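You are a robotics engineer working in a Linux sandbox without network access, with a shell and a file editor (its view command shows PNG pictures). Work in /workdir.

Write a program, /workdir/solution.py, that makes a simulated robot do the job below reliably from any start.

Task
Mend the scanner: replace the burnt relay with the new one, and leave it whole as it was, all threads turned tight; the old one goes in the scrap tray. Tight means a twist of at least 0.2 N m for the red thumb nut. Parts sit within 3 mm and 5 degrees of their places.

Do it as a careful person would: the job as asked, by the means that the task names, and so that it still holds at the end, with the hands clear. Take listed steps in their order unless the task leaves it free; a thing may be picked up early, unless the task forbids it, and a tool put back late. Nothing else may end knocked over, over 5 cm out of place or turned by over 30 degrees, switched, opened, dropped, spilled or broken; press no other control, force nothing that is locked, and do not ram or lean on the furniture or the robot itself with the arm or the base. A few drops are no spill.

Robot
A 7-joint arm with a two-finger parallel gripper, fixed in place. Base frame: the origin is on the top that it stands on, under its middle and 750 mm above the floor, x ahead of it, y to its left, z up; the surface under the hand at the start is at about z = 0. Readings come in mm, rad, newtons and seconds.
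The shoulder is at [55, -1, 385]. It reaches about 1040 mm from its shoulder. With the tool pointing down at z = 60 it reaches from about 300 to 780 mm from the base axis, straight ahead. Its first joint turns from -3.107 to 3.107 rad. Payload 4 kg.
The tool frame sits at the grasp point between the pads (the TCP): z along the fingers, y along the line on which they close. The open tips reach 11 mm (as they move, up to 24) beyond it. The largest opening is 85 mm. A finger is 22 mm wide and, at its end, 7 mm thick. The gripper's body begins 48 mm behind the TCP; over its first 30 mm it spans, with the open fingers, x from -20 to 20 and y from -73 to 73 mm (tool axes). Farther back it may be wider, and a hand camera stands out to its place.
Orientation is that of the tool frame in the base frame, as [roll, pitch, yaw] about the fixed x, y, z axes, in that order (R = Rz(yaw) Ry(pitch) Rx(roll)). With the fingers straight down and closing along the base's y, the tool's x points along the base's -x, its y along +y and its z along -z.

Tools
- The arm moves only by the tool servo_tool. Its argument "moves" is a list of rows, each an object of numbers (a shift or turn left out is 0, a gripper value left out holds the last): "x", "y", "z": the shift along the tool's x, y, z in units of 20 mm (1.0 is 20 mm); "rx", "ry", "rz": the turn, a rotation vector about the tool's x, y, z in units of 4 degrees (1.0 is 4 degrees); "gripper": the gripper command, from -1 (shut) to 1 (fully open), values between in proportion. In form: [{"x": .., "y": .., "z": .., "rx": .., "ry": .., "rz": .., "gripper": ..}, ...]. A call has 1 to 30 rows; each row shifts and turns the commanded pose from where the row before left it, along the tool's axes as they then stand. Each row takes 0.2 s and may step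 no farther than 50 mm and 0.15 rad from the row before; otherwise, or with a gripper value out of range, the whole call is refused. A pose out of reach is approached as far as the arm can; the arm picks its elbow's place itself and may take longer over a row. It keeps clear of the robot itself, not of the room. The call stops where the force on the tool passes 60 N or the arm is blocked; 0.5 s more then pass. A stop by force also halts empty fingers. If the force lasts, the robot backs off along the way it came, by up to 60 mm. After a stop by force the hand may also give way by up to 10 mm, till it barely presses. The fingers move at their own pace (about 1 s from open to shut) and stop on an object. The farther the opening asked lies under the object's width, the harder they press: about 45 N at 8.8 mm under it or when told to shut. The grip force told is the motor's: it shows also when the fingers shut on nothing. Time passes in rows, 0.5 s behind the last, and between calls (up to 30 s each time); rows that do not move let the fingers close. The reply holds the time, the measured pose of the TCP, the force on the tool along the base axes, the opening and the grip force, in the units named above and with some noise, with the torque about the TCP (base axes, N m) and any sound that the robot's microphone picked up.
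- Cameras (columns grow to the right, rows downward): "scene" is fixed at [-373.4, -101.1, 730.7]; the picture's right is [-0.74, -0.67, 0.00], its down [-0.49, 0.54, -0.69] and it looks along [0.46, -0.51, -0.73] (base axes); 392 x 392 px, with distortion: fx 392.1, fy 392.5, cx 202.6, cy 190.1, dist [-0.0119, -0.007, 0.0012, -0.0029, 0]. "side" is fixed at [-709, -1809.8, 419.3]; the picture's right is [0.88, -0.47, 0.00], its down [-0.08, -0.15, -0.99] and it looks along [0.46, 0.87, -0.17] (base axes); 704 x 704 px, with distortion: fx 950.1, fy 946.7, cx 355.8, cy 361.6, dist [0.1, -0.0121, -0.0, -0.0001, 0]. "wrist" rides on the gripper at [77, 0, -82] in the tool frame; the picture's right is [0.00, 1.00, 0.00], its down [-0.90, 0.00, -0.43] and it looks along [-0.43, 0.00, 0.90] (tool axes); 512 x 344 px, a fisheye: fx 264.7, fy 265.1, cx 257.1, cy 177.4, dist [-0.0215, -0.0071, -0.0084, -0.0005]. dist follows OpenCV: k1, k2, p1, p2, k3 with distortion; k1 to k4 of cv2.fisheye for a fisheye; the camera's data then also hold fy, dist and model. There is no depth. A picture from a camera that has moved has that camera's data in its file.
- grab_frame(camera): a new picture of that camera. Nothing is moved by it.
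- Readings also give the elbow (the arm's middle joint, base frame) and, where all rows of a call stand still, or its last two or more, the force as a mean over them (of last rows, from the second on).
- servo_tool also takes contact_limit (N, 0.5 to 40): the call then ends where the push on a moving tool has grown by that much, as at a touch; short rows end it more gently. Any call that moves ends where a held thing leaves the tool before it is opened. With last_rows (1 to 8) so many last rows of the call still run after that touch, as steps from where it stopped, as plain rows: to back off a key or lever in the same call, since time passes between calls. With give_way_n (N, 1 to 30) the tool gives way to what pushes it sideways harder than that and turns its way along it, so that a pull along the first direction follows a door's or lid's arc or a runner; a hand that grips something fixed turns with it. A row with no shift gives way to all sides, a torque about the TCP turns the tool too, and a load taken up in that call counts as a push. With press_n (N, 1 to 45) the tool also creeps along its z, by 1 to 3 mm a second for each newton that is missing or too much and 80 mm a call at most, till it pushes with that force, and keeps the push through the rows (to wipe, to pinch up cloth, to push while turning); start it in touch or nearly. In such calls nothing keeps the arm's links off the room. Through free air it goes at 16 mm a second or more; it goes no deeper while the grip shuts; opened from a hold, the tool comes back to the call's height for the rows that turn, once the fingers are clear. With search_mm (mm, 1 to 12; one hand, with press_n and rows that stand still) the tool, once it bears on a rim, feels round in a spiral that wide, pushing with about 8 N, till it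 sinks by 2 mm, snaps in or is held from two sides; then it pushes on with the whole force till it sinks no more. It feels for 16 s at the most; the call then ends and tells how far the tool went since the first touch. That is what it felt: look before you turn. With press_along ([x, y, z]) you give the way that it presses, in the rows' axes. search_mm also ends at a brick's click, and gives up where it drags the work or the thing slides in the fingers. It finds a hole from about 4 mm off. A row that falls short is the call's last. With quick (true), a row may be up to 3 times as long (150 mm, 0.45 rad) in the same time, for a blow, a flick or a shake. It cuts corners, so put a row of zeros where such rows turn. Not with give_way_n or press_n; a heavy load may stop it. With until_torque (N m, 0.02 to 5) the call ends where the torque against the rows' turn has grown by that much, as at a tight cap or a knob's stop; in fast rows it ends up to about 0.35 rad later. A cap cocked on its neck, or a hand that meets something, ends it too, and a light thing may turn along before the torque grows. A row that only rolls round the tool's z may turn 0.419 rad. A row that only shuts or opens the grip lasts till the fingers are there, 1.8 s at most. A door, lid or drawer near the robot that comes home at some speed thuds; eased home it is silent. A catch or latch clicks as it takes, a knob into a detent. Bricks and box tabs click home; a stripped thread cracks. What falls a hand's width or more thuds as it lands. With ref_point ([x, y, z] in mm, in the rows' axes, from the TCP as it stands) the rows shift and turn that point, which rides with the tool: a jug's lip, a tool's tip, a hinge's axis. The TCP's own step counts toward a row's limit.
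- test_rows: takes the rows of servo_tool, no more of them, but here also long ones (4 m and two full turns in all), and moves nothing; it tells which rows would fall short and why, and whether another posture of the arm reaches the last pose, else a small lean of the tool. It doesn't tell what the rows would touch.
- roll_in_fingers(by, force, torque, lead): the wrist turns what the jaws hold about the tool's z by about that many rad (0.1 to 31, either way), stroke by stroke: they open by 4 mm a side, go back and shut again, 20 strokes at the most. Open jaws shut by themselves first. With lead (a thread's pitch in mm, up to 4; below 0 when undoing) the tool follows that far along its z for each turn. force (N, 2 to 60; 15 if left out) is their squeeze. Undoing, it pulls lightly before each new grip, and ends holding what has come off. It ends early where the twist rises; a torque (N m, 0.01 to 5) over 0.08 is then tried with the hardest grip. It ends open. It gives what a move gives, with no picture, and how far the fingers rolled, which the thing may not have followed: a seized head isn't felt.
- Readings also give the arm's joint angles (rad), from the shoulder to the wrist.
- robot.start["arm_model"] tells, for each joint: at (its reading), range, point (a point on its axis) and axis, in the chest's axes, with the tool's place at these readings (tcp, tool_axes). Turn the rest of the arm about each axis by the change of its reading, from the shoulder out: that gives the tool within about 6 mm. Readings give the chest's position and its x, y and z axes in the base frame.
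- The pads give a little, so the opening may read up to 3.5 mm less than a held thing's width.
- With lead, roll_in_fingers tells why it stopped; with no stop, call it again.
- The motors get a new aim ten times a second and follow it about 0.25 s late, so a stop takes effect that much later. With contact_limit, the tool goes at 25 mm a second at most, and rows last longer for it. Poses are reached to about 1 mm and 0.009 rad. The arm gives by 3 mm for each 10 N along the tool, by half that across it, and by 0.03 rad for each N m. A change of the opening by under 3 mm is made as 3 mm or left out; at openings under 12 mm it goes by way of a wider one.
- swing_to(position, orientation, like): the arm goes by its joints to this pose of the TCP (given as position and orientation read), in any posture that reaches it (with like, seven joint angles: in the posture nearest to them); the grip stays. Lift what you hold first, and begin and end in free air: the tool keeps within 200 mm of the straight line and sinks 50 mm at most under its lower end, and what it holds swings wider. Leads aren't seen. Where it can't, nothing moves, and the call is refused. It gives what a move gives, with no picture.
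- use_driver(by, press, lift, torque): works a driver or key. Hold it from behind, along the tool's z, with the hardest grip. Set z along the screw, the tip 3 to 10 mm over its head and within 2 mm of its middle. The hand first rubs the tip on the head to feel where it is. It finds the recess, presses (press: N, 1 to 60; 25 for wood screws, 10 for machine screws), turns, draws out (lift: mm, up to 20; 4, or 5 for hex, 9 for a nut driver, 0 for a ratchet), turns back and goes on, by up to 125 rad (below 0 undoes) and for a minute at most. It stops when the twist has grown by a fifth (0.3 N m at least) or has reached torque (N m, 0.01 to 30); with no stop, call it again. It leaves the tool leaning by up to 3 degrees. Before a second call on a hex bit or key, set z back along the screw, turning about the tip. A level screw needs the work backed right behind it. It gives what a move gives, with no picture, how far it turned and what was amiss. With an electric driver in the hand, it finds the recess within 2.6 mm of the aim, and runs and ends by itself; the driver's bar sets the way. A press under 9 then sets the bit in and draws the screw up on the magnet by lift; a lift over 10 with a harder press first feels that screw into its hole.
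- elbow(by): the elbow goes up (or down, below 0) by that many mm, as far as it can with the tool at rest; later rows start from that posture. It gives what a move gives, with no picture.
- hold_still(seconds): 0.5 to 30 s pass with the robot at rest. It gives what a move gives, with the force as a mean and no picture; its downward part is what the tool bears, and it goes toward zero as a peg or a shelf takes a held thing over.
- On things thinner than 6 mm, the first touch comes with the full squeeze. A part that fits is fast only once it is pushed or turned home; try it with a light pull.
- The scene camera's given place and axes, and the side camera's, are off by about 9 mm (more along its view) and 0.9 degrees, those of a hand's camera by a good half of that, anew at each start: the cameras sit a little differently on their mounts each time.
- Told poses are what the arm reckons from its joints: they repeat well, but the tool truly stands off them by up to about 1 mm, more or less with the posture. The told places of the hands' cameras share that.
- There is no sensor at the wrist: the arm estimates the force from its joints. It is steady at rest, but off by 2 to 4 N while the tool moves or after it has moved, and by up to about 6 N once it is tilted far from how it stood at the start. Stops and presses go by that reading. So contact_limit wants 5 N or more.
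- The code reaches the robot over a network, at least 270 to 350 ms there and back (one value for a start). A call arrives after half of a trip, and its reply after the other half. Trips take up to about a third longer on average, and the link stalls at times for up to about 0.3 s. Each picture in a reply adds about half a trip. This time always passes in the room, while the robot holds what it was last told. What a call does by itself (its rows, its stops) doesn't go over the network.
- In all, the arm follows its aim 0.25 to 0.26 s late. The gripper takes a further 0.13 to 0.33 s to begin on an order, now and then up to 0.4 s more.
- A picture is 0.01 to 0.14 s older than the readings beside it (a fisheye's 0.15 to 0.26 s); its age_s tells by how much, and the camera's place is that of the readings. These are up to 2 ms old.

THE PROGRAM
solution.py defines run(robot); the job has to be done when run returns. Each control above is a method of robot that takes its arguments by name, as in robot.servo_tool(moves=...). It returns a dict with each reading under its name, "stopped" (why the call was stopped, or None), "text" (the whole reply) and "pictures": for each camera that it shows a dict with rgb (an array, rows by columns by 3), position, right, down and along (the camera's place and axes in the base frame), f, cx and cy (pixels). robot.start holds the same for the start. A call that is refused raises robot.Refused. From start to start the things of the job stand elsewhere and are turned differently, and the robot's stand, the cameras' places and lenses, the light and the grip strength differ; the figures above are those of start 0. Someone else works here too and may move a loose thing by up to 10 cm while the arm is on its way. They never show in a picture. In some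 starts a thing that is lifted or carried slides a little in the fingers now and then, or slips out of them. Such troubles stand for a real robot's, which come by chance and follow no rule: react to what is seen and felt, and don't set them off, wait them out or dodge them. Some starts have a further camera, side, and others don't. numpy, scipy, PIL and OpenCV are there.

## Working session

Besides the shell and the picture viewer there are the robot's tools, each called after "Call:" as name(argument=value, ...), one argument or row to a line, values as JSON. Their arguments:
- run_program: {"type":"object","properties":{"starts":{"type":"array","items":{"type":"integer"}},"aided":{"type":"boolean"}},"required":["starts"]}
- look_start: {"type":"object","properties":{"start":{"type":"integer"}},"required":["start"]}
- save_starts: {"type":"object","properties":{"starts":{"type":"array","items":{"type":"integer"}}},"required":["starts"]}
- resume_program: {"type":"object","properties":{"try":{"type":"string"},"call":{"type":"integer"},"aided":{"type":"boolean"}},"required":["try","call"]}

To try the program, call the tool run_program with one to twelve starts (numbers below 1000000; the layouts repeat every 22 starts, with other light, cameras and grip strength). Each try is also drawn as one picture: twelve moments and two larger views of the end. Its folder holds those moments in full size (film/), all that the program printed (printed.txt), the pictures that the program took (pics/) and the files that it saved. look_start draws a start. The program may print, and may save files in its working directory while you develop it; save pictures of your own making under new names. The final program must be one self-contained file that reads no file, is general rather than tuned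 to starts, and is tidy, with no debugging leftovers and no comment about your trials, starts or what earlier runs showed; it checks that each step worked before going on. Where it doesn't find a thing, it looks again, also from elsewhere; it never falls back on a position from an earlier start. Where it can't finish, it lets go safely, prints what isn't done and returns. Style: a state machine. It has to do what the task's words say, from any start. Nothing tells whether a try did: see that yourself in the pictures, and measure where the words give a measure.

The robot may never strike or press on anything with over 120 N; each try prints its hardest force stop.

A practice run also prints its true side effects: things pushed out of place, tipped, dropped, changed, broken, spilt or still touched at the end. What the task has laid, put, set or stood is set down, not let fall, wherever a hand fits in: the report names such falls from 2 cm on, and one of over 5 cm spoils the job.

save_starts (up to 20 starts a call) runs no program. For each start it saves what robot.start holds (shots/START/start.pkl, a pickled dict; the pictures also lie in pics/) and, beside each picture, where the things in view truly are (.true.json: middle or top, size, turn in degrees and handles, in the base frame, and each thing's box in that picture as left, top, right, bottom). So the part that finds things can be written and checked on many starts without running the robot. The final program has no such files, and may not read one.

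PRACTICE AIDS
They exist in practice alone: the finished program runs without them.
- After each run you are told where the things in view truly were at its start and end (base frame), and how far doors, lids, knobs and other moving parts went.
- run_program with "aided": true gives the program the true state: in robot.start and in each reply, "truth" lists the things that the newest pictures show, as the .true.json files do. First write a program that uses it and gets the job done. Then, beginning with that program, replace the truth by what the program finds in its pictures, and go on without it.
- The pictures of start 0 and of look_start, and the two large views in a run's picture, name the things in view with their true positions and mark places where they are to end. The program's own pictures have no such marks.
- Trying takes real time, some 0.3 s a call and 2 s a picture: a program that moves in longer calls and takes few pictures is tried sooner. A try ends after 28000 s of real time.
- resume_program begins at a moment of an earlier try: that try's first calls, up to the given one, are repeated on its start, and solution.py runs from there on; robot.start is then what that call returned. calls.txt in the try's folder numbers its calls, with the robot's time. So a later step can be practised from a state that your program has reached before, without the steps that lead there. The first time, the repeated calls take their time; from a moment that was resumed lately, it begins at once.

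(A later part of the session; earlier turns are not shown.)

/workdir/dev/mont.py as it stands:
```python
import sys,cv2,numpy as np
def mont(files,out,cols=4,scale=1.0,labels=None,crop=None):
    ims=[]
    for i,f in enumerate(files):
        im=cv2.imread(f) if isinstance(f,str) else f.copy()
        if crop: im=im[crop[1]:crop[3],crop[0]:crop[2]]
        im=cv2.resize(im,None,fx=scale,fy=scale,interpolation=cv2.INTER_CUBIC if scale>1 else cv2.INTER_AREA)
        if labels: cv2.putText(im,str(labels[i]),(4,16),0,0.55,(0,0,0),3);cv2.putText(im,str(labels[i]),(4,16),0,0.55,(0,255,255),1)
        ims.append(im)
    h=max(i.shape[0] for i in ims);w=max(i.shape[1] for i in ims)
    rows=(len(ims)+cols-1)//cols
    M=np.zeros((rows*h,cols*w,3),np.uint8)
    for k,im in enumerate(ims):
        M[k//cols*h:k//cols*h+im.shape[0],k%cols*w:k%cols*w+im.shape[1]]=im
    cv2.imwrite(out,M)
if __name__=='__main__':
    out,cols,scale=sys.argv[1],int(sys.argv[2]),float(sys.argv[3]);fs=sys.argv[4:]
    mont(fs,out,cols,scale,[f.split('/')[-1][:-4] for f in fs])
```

View /tmp/a.png

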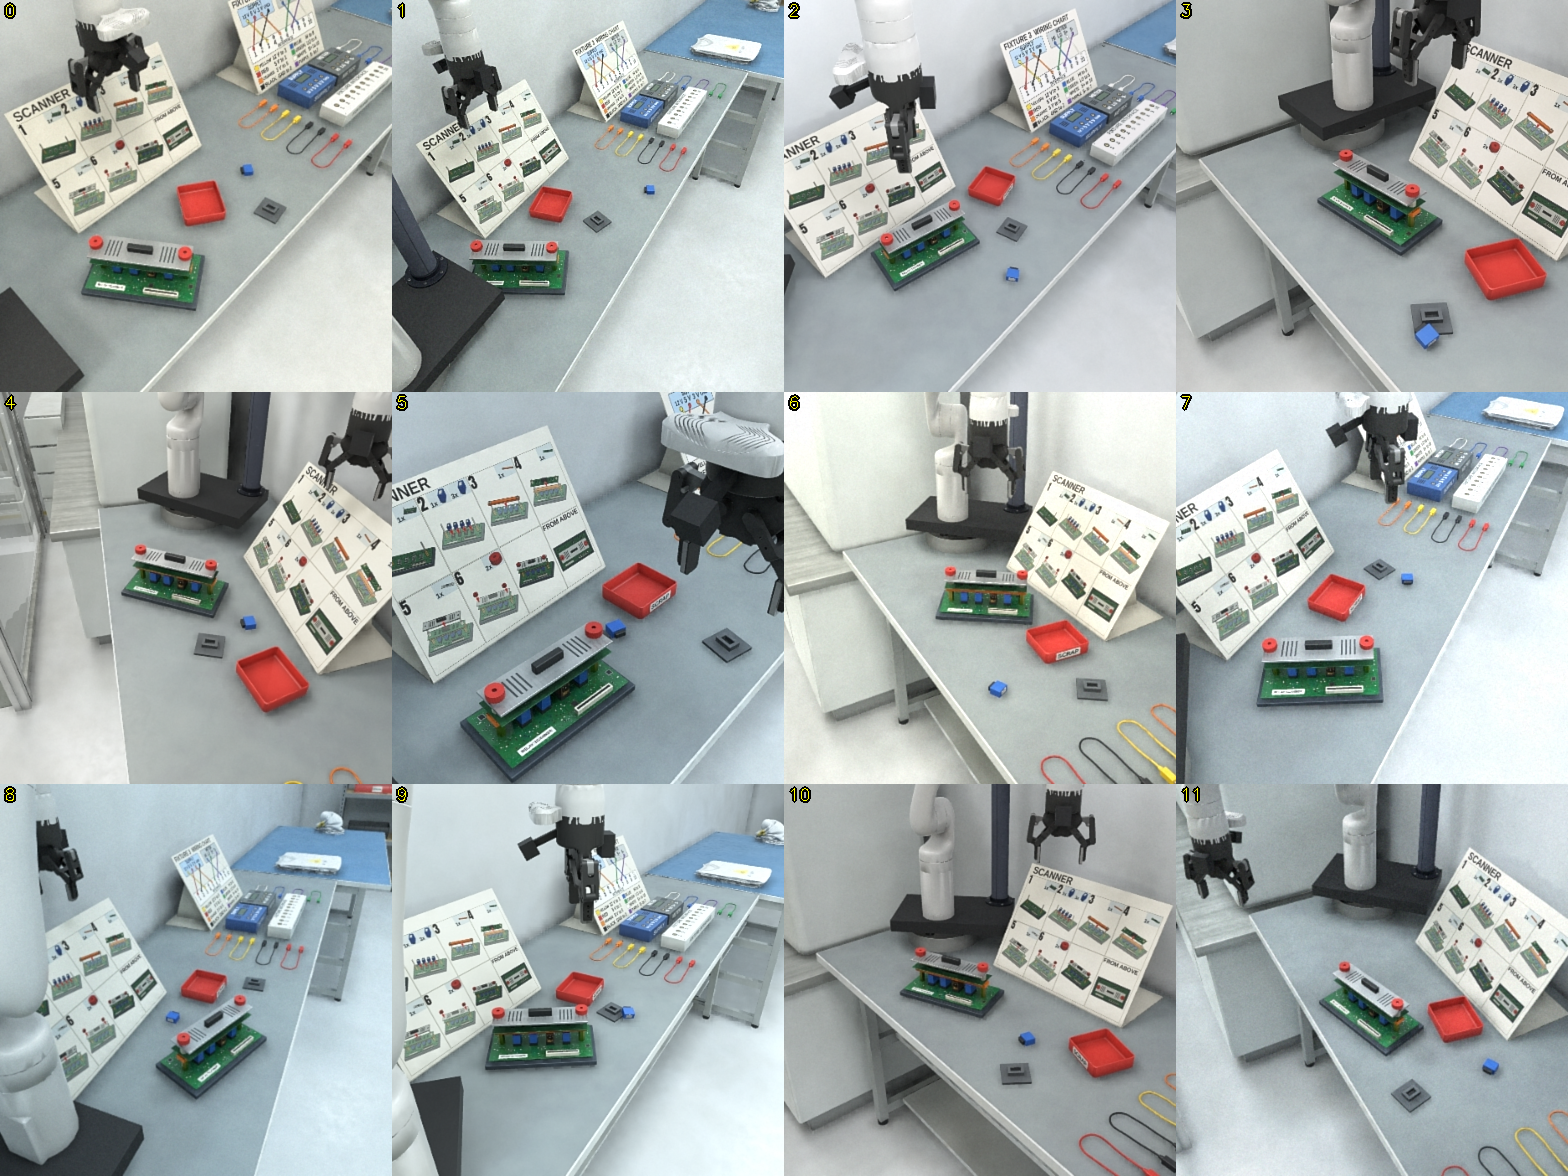

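View /tmp/b.png

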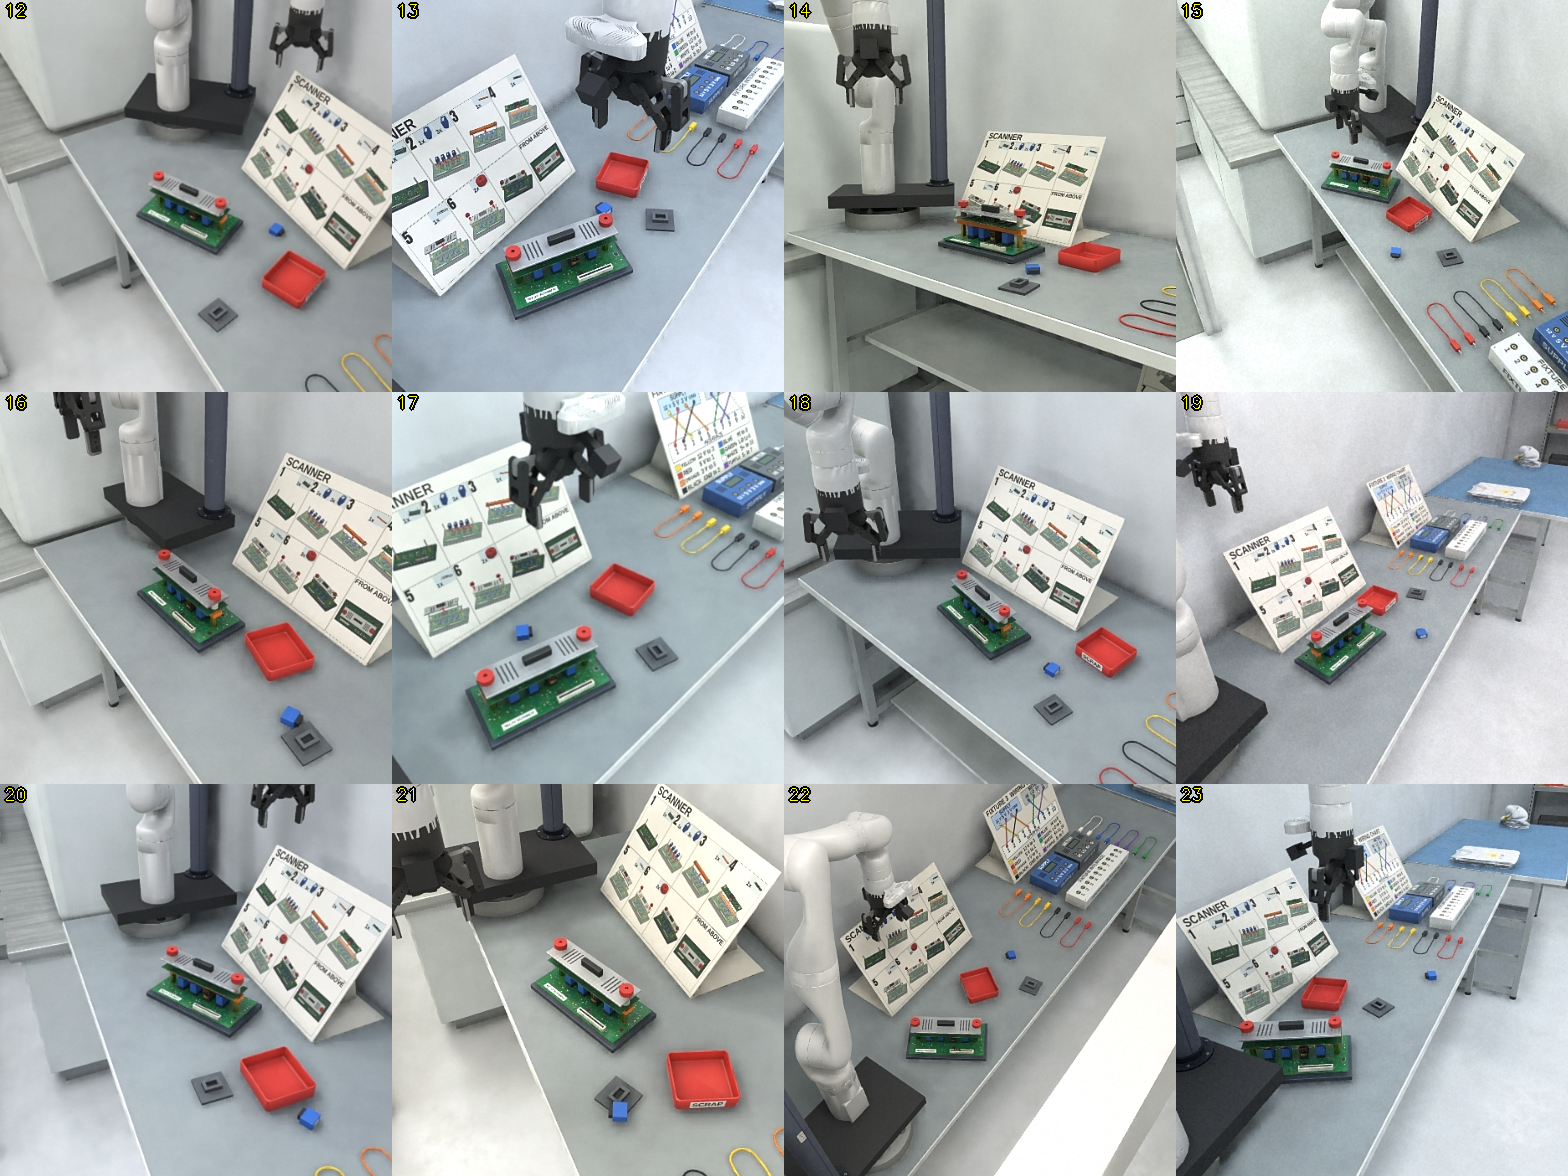

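```bash
cd /workdir; cat > dev/lib0.py <<'E'
import numpy as np, cv2, pickle, json
from scipy.spatial.transform import Rotation as Rot
np.set_printoptions(precision=2,suppress=True,linewidth=160)
def Rof(r): return Rot.from_euler('xyz',r['orientation']).as_matrix()
def down(yaw,tilt=0.0):
    """tool x points along heading yaw (deg); tilt>0 swings the fingers toward tool +x"""
    a=np.radians(yaw); x=np.array([np.cos(a),np.sin(a),0]); z=np.array([0,0,-1.]); y=np.cross(z,x)
    return np.stack([x,y,z],1)@Rot.from_rotvec([0,np.radians(tilt),0]).as_matrix()
class Arm:
    def __init__(s,robot):
        s.r=robot; s.last=robot.start; s.truth={}; s.n=0; s.upd(robot.start)
    def upd(s,rep):
        s.last=rep
        if 'position' in rep:
            s.p=np.array(rep['position'],float); s.R=Rof(rep)
        if rep.get('truth'):
            s.truth=rep['truth']
        return rep
    def rows(s,p,R,step=40,ang=0.13,grip=None,p0=None,R0=None):
        p0=s.p if p0 is None else p0; R0=s.R if R0 is None else R0
        rv=Rot.from_matrix(R0.T@R).as_rotvec(); d=np.array(p)-p0
        n=max(1,int(np.ceil(max(np.linalg.norm(d)/step,np.linalg.norm(rv)/ang))))
        out=[]
        for i in range(n):
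            Ri=R0@Rot.from_rotvec(rv*i/n).as_matrix()
            t=Ri.T@d/n/20; w=rv/n/np.radians(4)
            row=dict(x=t[0],y=t[1],z=t[2],rx=w[0],ry=w[1],rz=w[2])
            if grip is not None: row['gripper']=grip
            out.append({k:float(v) for k,v in row.items()})
        return out
    def show(s,tag):
        r=s.last
        print(tag,'t',r['time'],'p',r['position'],'o',r['orientation'],'F',r['wrist_force'],'T',r['torque'],'op',r['opening'],'gf',r['grip_force'],'stop',r['stopped'],'q',r['joint angles'])
    def go(s,p,R=None,step=40,grip=None,**kw):
        R=s.R if R is None else R
        rows=s.rows(p,R,step,grip=grip)
        while rows:
            s.upd(s.r.servo_tool(moves=rows[:30],**kw)); rows=rows[30:]
        s.show('go %s'%np.array(p))
        return s.last
    def grip(s,mm):
        s.upd(s.r.servo_tool(moves=[{'gripper':float(np.clip(mm/42.5-1,-1,1))}])); s.show('grip %s'%mm); return s.last
    def pic(s,cam='wrist'):
        rep=s.r.grab_frame(camera=cam)
        if rep.get('truth'): s.truth=rep['truth']
        return rep['pictures'][cam]
    def thing(s,name):
        t=s.truth['things'] if isinstance(s.truth,dict) else s.truth
        return [x for x in t if x['name']==name and 'centre' in x]
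E
cat > dev/e1.py <<'E'
def run(robot):
    a=Arm(robot)
    print(robot.start.keys()); print(robot.start['truth'])
    sc=a.thing('relay scanner')[0]; c=np.array(sc['centre']); yaw=sc['yaw']
    nr=a.thing('new relay')[0]; lf=a.thing('scanner leaflet')[0]; ho=a.thing('relay holder')[0]
    r=a.go(a.p+[0,0,20]); print(r.keys()); print(r['text']); print(r['pictures'].keys())
    r=robot.grab_frame(camera='wrist'); print(r.keys(),r['text'])
    print(robot.test_rows(moves=a.rows(a.p+[0,0,20],a.R)))
    a.go([c[0],c[1],330],down(180+yaw)); a.pic()
    a.go([c[0],c[1],200],down(180+yaw)); a.pic()
    a.go([c[0],c[1],140],down(180+yaw)); a.pic()
    a.go([c[0],c[1],170],down(270+yaw)); a.pic()
    u=np.array([np.cos(np.radians(yaw-90)),np.sin(np.radians(yaw-90)),0])
    a.go(np.array([c[0],c[1],140])+u*70,down(270+yaw)); a.pic()
    a.go(np.array([c[0],c[1],70])+u*90,down(270+yaw,-25)); a.pic()
    a.go(np.array([c[0],c[1],200])+u*90,down(270+yaw,0))
    h=np.array(ho['centre']); n=np.array(nr['centre'])
    a.go([h[0],h[1],200],down(180)); 
    a.go([h[0],h[1],50],down(180)); a.pic()
    a.go([n[0],n[1],100],down(180+nr['yaw'])); 
    a.go([n[0],n[1],45]); a.pic()
    a.go([n[0],n[1],45],down(270+nr['yaw'])); a.pic()
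    a.go([n[0],n[1],45],down(360+nr['yaw'])); a.pic()
    a.go([n[0],n[1],45],down(450+nr['yaw'])); a.pic()
    a.go([n[0],n[1],300],down(360+nr['yaw']));
    a.go([n[0],n[1],300],down(270));
    l=np.array(lf['centre'])
    a.go([l[0],l[1]-150,220],down(270,-30)); a.pic()
E
cat dev/lib0.py dev/e1.py > solution.py
```

```text
(no output)
```

Call:
run_program(
  starts=[13],
  aided=true,
)

```text
start 13: the program ran to its end; ended at 52 s after 32 calls; force stops 0; side effects: none; picture: runs/003_start13/film.png
truly, at the start (base frame, mm): relay scanner middle [450.0, -137.0, 54.0], turned -29.0 degrees; orange hold-down bar middle [450.0, -137.0, 63.0], turned -29.0 degrees; driver board middle [450.0, -137.0, 81.0], turned -29.0 degrees; shield plate middle [450.0, -137.0, 101.0], turned -29.0 degrees; blue relay middle [403.0, -110.0, 39.0], turned -29.0 degrees; blue relay middle [435.0, -128.0, 39.0], turned -29.0 degrees; new relay middle [624.0, -107.0, 8.0], turned 80.0 degrees; blue relay middle [497.0, -163.0, 39.0], turned -29.0 degrees; red thumb nut middle [373.0, -94.0, 103.0], turned -29.0 degrees; red thumb nut middle [527.0, -180.0, 103.0], turned -29.0 degrees; burnt relay middle [466.0, -145.0, 39.0], turned -29.0 degrees; scrap tray top [737.0, -85.0, 4.0], turned 15.0 degrees; relay holder middle [672.0, -223.0, 8.0], turned 31.0 degrees; scanner leaflet middle [480.0, 112.0, 133.0], turned 1.0 degrees
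truly, at the end (base frame, mm): relay scanner middle [450.0, -137.0, 54.0], turned -29.0 degrees; orange hold-down bar middle [450.0, -137.0, 63.0], turned -29.0 degrees; driver board middle [450.0, -137.0, 81.0], turned -29.0 degrees; shield plate middle [450.0, -137.0, 101.0], turned -29.0 degrees; blue relay middle [403.0, -110.0, 39.0], turned -29.0 degrees; blue relay middle [435.0, -128.0, 39.0], turned -29.0 degrees; new relay middle [624.0, -107.0, 8.0], turned 80.0 degrees; blue relay middle [497.0, -163.0, 39.0], turned -29.0 degrees; red thumb nut middle [373.0, -94.0, 103.0], turned -29.0 degrees; red thumb nut middle [527.0, -180.0, 103.0], turned -29.0 degrees; burnt relay middle [466.0, -145.0, 39.0], turned -29.0 degrees; scrap tray top [737.0, -85.0, 4.0], turned 15.0 degrees; scanner leaflet middle [480.0, 112.0, 133.0], turned 1.0 degrees; scrap tray middle [737.0, -85.0, 15.0], turned 15.0 degrees; relay holder middle [672.0, -223.0, 8.0], turned 31.0 degrees
p 85.2 gf 0.2 stop None q [-0.412, 0.639, 0.141, 1.988, -0.173, 0.525, -1.401]
go [ 406.37 -215.72   70.  ] t 15.8 p [407.2, -216.0, 70.6] o [3.138, 0.43, -2.077] F [-3.5, 1.3, 2.0] T [-0.21, -0.32, -0.23] op 85.2 gf 0.1 stop None q [-1.042, 0.925, -0.272, 1.888, -0.367, 0.534, -0.881]
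go [ 406.37 -215.72  200.  ] t 18.0 p [404.9, -215.7, 199.4] o [-3.135, 0.011, -2.086] F [-1.5, 0.7, -0.8] T [-0.1, -0.22, 0.01] op 85.2 gf 0.1 stop None q [-0.49, 0.51, 0.108, 1.946, -0.099, 0.684, -1.422]
go [ 672. -223.  200.] t 20.6 p [672.3, -221.9, 197.4] o [-3.138, -0.014, -3.138] F [-2.7, 1.3, 0.9] T [-0.22, -0.44, 0.1] op 85.2 gf 0.1 stop None q [-0.199, 1.026, 0.4, 0.894, -0.346, 1.286, -2.62]
go [ 672. -223.   50.] t 22.4 p [673.0, -222.2, 50.9] o [-3.138, 0.005, -3.134] F [-3.9, -0.3, -0.3] T [0.01, -0.63, 0.03] op 85.2 gf 0.0 stop None q [-0.202, 1.21, 0.365, 0.99, -0.407, 0.998, -2.569]
go [ 624. -107.  100.] t 26.1 p [624.1, -107.2, 100.8] o [-3.136, 0.002, -1.749] F [-1.8, 0.4, -1.1] T [0.27, -0.12, -0.01] op 85.2 gf 0.2 stop None q [-0.169, 0.958, 0.04, 1.372, -0.047, 0.808, -1.524]
go [ 624. -107.   45.] t 27.4 p [624.4, -107.0, 43.9] o [-3.138, 0.003, -1.754] F [-1.8, 1.0, -0.5] T [-0.14, -0.19, -0.11] op 85.2 gf 0.1 stop None q [-0.168, 1.059, 0.044, 1.367, -0.063, 0.714, -1.517]
go [ 624. -107.   45.] t 31.3 p [623.7, -107.2, 45.2] o [3.138, 0.0, -0.173] F [-3.5, -0.2, 0.5] T [0.14, -0.65, 0.0] op 85.2 gf 0.0 stop None q [-0.358, 1.093, -0.325, 1.356, 0.428, 0.763, -0.286]
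go [ 624. -107.   45.] t 35.8 p [623.7, -107.2, 45.7] o [-3.14, -0.002, 1.4] F [-1.7, 0.4, 0.4] T [-0.01, -0.37, -0.03] op 85.2 gf 0.2 stop None q [-0.522, 1.183, -0.667, 1.344, 0.819, 0.897, 1.044]
go [ 624. -107.   45.] t 39.8 p [623.7, -107.0, 44.2] o [3.136, 0.0, 2.965] F [-3.8, 0.5, -0.1] T [-0.03, -0.54, 0.22] op 85.2 gf 0.2 stop None q [-0.625, 1.295, -0.934, 1.34, 1.093, 1.049, 2.471]
go [ 624. -107.  300.] t 43.8 p [624.6, -104.8, 300.9] o [-3.141, 0.003, 1.398] F [-2.8, 0.5, -0.3] T [-0.03, -0.39, -0.03] op 85.2 gf 0.1 stop None q [-0.552, 0.85, -0.827, 1.143, 0.6, 1.382, 1.199]
go [ 624. -107.  300.] t 49.3 p [624.2, -107.9, 300.2] o [-3.142, -0.002, -1.574] F [-0.9, 0.1, -0.8] T [-0.02, -0.18, -0.12] op 85.2 gf 0.2 stop None q [-0.269, 0.719, -0.157, 1.161, 0.11, 1.271, -1.457]
go [480. -38. 220.] t 51.4 p [479.7, -38.4, 220.7] o [-3.135, 0.52, -1.564] F [-2.4, -0.4, 1.9] T [0.12, -0.2, -0.16] op 85.2 gf 0.1 stop None q [-0.712, 0.688, -0.428, 1.761, -0.274, 0.941, -1.033]
```

```bash
cd /workdir; ls -R runs/003_start13 | head -100; head -c 7000 runs/003_start13/printed.txt; cat runs/003_start13/calls.txt | cut -c1-200 | head -20
```

```text
runs/003_start13:
calls.txt
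film
film.png
pics
printed.txt
solution.py

runs/003_start13/film:
00_0s.png
01_6s.png
02_6s.png
03_12s.png
04_18s.png
05_26s.png
06_26s.png
07_31s.png
08_40s.png
09_49s.png
10_49s.png
11_52s.png

runs/003_start13/pics:
000_scene.json
000_scene.png
000_side.json
000_side.png
000_wrist.json
000_wrist.png
002_wrist.json
002_wrist.png
005_wrist.json
005_wrist.png
008_wrist.json
008_wrist.png
010_wrist.json
010_wrist.png
013_wrist.json
013_wrist.png
015_wrist.json
015_wrist.png
017_wrist.json
017_wrist.png
022_wrist.json
022_wrist.png
026_wrist.json
026_wrist.png
029_wrist.json
029_wrist.png
031_wrist.json
031_wrist.png
034_wrist.json
034_wrist.png
039_wrist.json
039_wrist.png
dict_keys(['stopped', 'text', 'time', 'position', 'orientation', 'wrist_force', 'torque', 'opening', 'grip_force', 'joint angles', 'elbow', 'chest position', 'chest axes', 'truth', 'pictures', 'arm_model'])
[{'name': 'relay scanner', 'centre': [450.0, -137.0, 54.0], 'size': [236.0, 126.0, 107.0], 'yaw': -29.0, 'tilt': 0, 'foot_top_z': [0.0, 107.0]}, {'name': 'orange hold-down bar', 'centre': [450.0, -137.0, 63.0], 'size': [200.0, 22.0, 16.0], 'yaw': -29.0, 'tilt': 0, 'foot_top_z': [55.0, 71.0]}, {'name': 'driver board', 'centre': [450.0, -137.0, 81.0], 'size': [200.0, 54.0, 20.0], 'yaw': -29.0, 'tilt': 0, 'foot_top_z': [71.0, 91.0]}, {'name': 'shield plate', 'centre': [450.0, -137.0, 101.0], 'size': [200.0, 56.0, 20.0], 'yaw': -29.0, 'tilt': 0, 'foot_top_z': [91.0, 111.0]}, {'name': 'blue relay', 'centre': [403.0, -110.0, 39.0], 'size': [16.0, 28.0, 31.0], 'yaw': -29.0, 'tilt': 0, 'foot_top_z': [23.0, 54.0]}, {'name': 'blue relay', 'centre': [435.0, -128.0, 39.0], 'size': [16.0, 28.0, 31.0], 'yaw': -29.0, 'tilt': 0, 'foot_top_z': [23.0, 54.0]}, {'name': 'new relay', 'centre': [624.0, -107.0, 8.0], 'size':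 [16.0, 28.0, 31.0], 'yaw': 80.0, 'tilt': 90, 'foot_top_z': [0.0, 16.0]}, {'name': 'blue relay', 'centre': [497.0, -163.0, 39.0], 'size': [16.0, 28.0, 31.0], 'yaw': -29.0, 'tilt': 0, 'foot_top_z': [23.0, 54.0]}, {'name': 'red thumb nut', 'centre': [373.0, -94.0, 103.0], 'size': [25.0, 25.0, 16.0], 'yaw': -29.0, 'tilt': 0, 'foot_top_z': [95.0, 111.0]}, {'name': 'red thumb nut', 'centre': [527.0, -180.0, 103.0], 'size': [25.0, 25.0, 16.0], 'yaw': -29.0, 'tilt': 0, 'foot_top_z': [95.0, 111.0]}, {'name': 'burnt relay', 'centre': [466.0, -145.0, 39.0], 'size': [16.0, 28.0, 31.0], 'yaw': -29.0, 'tilt': 0, 'foot_top_z': [23.0, 54.0]}, {'name': 'scrap tray', 'top': [737.0, -85.0, 4.0], 'size': [104.0, 94.0], 'yaw': 15.0}, {'name': 'relay holder', 'centre': [672.0, -223.0, 8.0], 'size': [60.0, 60.0, 15.0], 'yaw': 31.0, 'tilt': 0, 'foot_top_z': [0.0, 15.0]}, {'name': 'scanner leaflet', 'centre': [480.0, 112.0, 133.0], 'size': [420.0, 193.0, 265.0], 'yaw': 1.0, 'tilt': 0, 'foot_top_z': [0.0, 265.0]}]
go [ 486.1 -243.1  379.1] t 1.0 p [485.9, -243.2, 379.1] o [-3.142, 0.002, -3.14] F [-2.2, -1.7, -0.6] T [0.33, -0.31, -0.03] op 85.2 gf 0.0 stop None q [-0.204, 0.476, 0.511, 1.37, -0.232, 1.353, -2.423]
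dict_keys(['stopped', 'text', 'time', 'position', 'orientation', 'wrist_force', 'torque', 'opening', 'grip_force', 'joint angles', 'elbow', "joints allow a turn about the tool's z of", 'chest position', 'chest axes', 'truth', 'pictures'])
time: 1.0
position: [485.9, -243.2, 379.1]
orientation: [-3.142, 0.002, -3.14]
wrist_force: [-2.2, -1.7, -0.6]
torque: [0.33, -0.31, -0.03]
opening: 85.2
grip_force: 0.0
joint angles: [-0.204, 0.476, 0.511, 1.37, -0.232, 1.353, -2.423]
elbow: [250.1, -45.9, 757.2]
joints allow a turn about the tool's z of: [1.222, -6.283]
chest position: [0.0, -0.0, 384.8]
chest axes: [[1.0, 0.0, 0.0], [0.0, 1.0, 0.0], [0.0, 0.0, 1.0]]
dict_keys([])
dict_keys(['stopped', 'text', 'taken', 'truth', 'pictures']) taken
{'stopped': None, 'text': 'every row is in reach', 'every row is in reach': '', 'truth': [{'name': 'relay scanner', 'centre': [450.0, -137.0, 54.0], 'size': [236.0, 126.0, 107.0], 'yaw': -29.0, 'tilt': 0, 'foot_top_z': [0.0, 107.0]}, {'name': 'orange hold-down bar', 'centre': [450.0, -137.0, 63.0], 'size': [200.0, 22.0, 16.0], 'yaw': -29.0, 'tilt': 0, 'foot_top_z': [55.0, 71.0]}, {'name': 'driver board', 'centre': [450.0, -137.0, 81.0], 'size': [200.0, 54.0, 20.0], 'yaw': -29.0, 'tilt': 0, 'foot_top_z': [71.0, 91.0]}, {'name': 'shield plate', 'centre': [450.0, -137.0, 101.0], 'size': [200.0, 56.0, 20.0], 'yaw': -29.0, 'tilt': 0, 'foot_top_z': [91.0, 111.0]}, {'name': 'blue relay', 'centre': [403.0, -110.0, 39.0], 'size': [16.0, 28.0, 31.0], 'yaw': -29.0, 'tilt': 0, 'foot_top_z': [23.0, 54.0]}, {'name': 'blue relay', 'centre': [435.0, -128.0, 39.0], 'size': [16.0, 28.0, 31.0], 'yaw': -29.0, 'tilt': 0, 'foot_top_z': [23.0, 54.0]}, {'name': 'new relay', 'centre': [624.0, -107.0, 8.0], 'size': [16.0, 28.0, 31.0], 'yaw': 80.0, 'tilt': 90, 'foot_top_z':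 [0.0, 16.0]}, {'name': 'blue relay', 'centre': [497.0, -163.0, 39.0], 'size': [16.0, 28.0, 31.0], 'yaw': -29.0, 'tilt': 0, 'foot_top_z': [23.0, 54.0]}, {'name': 'red thumb nut', 'centre': [373.0, -94.0, 103.0], 'size': [25.0, 25.0, 16.0], 'yaw': -29.0, 'tilt': 0, 'foot_top_z': [95.0, 111.0]}, {'name': 'red thumb nut', 'centre': [527.0, -180.0, 103.0], 'size': [25.0, 25.0, 16.0], 'yaw': -29.0, 'tilt': 0, 'foot_top_z': [95.0, 111.0]}, {'name': 'burnt relay', 'centre': [466.0, -145.0, 39.0], 'size': [16.0, 28.0, 31.0], 'yaw': -29.0, 'tilt': 0, 'foot_top_z': [23.0, 54.0]}, {'name': 'scrap tray', 'top': [737.0, -85.0, 4.0], 'size': [104.0, 94.0], 'yaw': 15.0}, {'name': 'relay holder', 'centre': [672.0, -223.0, 8.0], 'size': [60.0, 60.0, 15.0], 'yaw': 31.0, 'tilt': 0, 'foot_top_z': [0.0, 15.0]}], 'pictures': {}}
go [ 450. -137.  330.] t 3.6 p [449.6, -137.7, 329.8] o [-3.141, 0.003, 2.63] F [-2.5, 0.2, -1.6] T [0.04, -0.45, 0.0] op 85.2 gf 0.0 stop None q [0.143, 0.358, 0.661, 1.745, -0.243, 1.117, -3.061]
go [ 450. -137.  200.] t 5.8 p [449.7, -136.3, 199.7] o [-3.142, -0.003, 2.635] F [-2.1, -1.4, 1.7] T [0.28, -0.19, 0.06] op 85.2 gf 0.0 stop None q [0.126, 0.592, 0.674, 1.932, -0.508, 0.798, -2.815]
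go [ 450. -137.  140.] t 7.7 p [450.7, -136.7, 140.2] o [-3.141, -0.005, 2.642] F [-1.6, 0.8, 1.5] T [-0.11, -0.26, 0.09] op 85.2 gf 0.0 stop None q [0.056, 0.707, 0.578, 1.97, -0.625, 0.653, -2.712]
go [ 450. -137.  170.] t 11.7 p [449.3, -137.2, 170.4] o [-3.138, 0.0, -2.076] F [-2.0, 0.8, -0.4] T [-0.17, -0.4, 0.07] op 85.2 gf 0.0 stop None q [-0.204, 0.581, 0.194, 1.953, -0.182, 0.621, -1.562]
go [ 416.06 -198.22  140.  ] t 13.5 p [415.9, -197.7, 140.0] o [-3.14, 0.002, -2.079] F [-1.8, 0.1, -0.4] T [0.1, -0.13, 0.06] op 85.2 gf 0.2 stop None q [-0.412, 0.639, 0.141, 1.988, -0.173, 0.525, -1.401]
go [ 406.37 -215.72   70.  ] t 15.8 p [407.2, -216.0, 70.6] o [3.138, 0.43, -2.077] F [-3.5, 1.3, 2.0] T [-0.21, -0.32, -0.23] op 85.2 gf 0.1 stop None q [-1.042, 0.925, -0.272, 1.888, -0.367, 0.534, -0.881]
go [ 406.37 -215.72  200.  ] t 18.0 p [404.9, -215.7, 199.4] o [-3.135, 0.011, -2.086] F [-1.5, 0.7, -0.8] T [-0.1, -0.22, 0.01] op 85.2 gf 0.1 stop None q [-0.49, 0.51, 0.108, 1.946, -0.099, 0.684, -1.422]
go [ 672. -223.  200.] t 20.6 p [672.3, -221.9, 197.4] o [-3.138, -0.014, -3.138] F [-2.7, 1.3, 0.9] T [-0.22, -0.44, 0.1] op 85.2 gf 0.1 stop None q [-0.199, 1.026, 0.4, 0.894, -0.346, 1.286, -2.62]
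go [ 672. -223.   50.] t 22.4 p [673.0, -222.2, 50.9] o [-3.138, 0.005, -3.134] F [-3.9, -0.3, -0.3] T [0.01, -0.63, 0.03] op 85.2 gf 0.0 stop None q [-0.202, 1.21, 0.365, 0.99, -0.407, 0.998, -2.569]
go [ 624. -107.  100.] t 26.1 p [624.1, -107.2, 100.8] o [-3.136, 0.002, -1.749] F [-1.8, 0.4, -1.1] T [0.27, -0.12, -0.01] op 85.2 gf 0.2 stop None q [-0.169, 0.958, 0.04, 1.372, -0.047, 0.808, -1.524]
go [ 624. -107.  1 1.0 s servo_tool
2 1.4 s grab_frame
3 1.9 s test_rows
4 3.6 s servo_tool
5 4.0 s grab_frame
6 5.8 s servo_tool
7 6.2 s grab_frame
8 7.7 s servo_tool
9 8.1 s grab_frame
10 11.7 s servo_tool
11 12.0 s grab_frame
12 13.5 s servo_tool
13 13.9 s grab_frame
14 15.8 s servo_tool
15 16.2 s grab_frame
16 18.0 s servo_tool
17 20.6 s servo_tool
18 22.4 s servo_tool
19 22.9 s grab_frame
20 26.1 s servo_tool
```

```bash
cd /workdir/runs/003_start13/pics; python3 /workdir/dev/mont.py /tmp/a.png 2 1.8 005_wrist.png 008_wrist.png 010_wrist.png 013_wrist.png 015_wrist.png 017_wrist.png;  python3 /workdir/dev/mont.py /tmp/b.png 2 1.8 022_wrist.png 026_wrist.png 029_wrist.png 031_wrist.png 034_wrist.png 039_wrist.png
```

```text
(no output)
```

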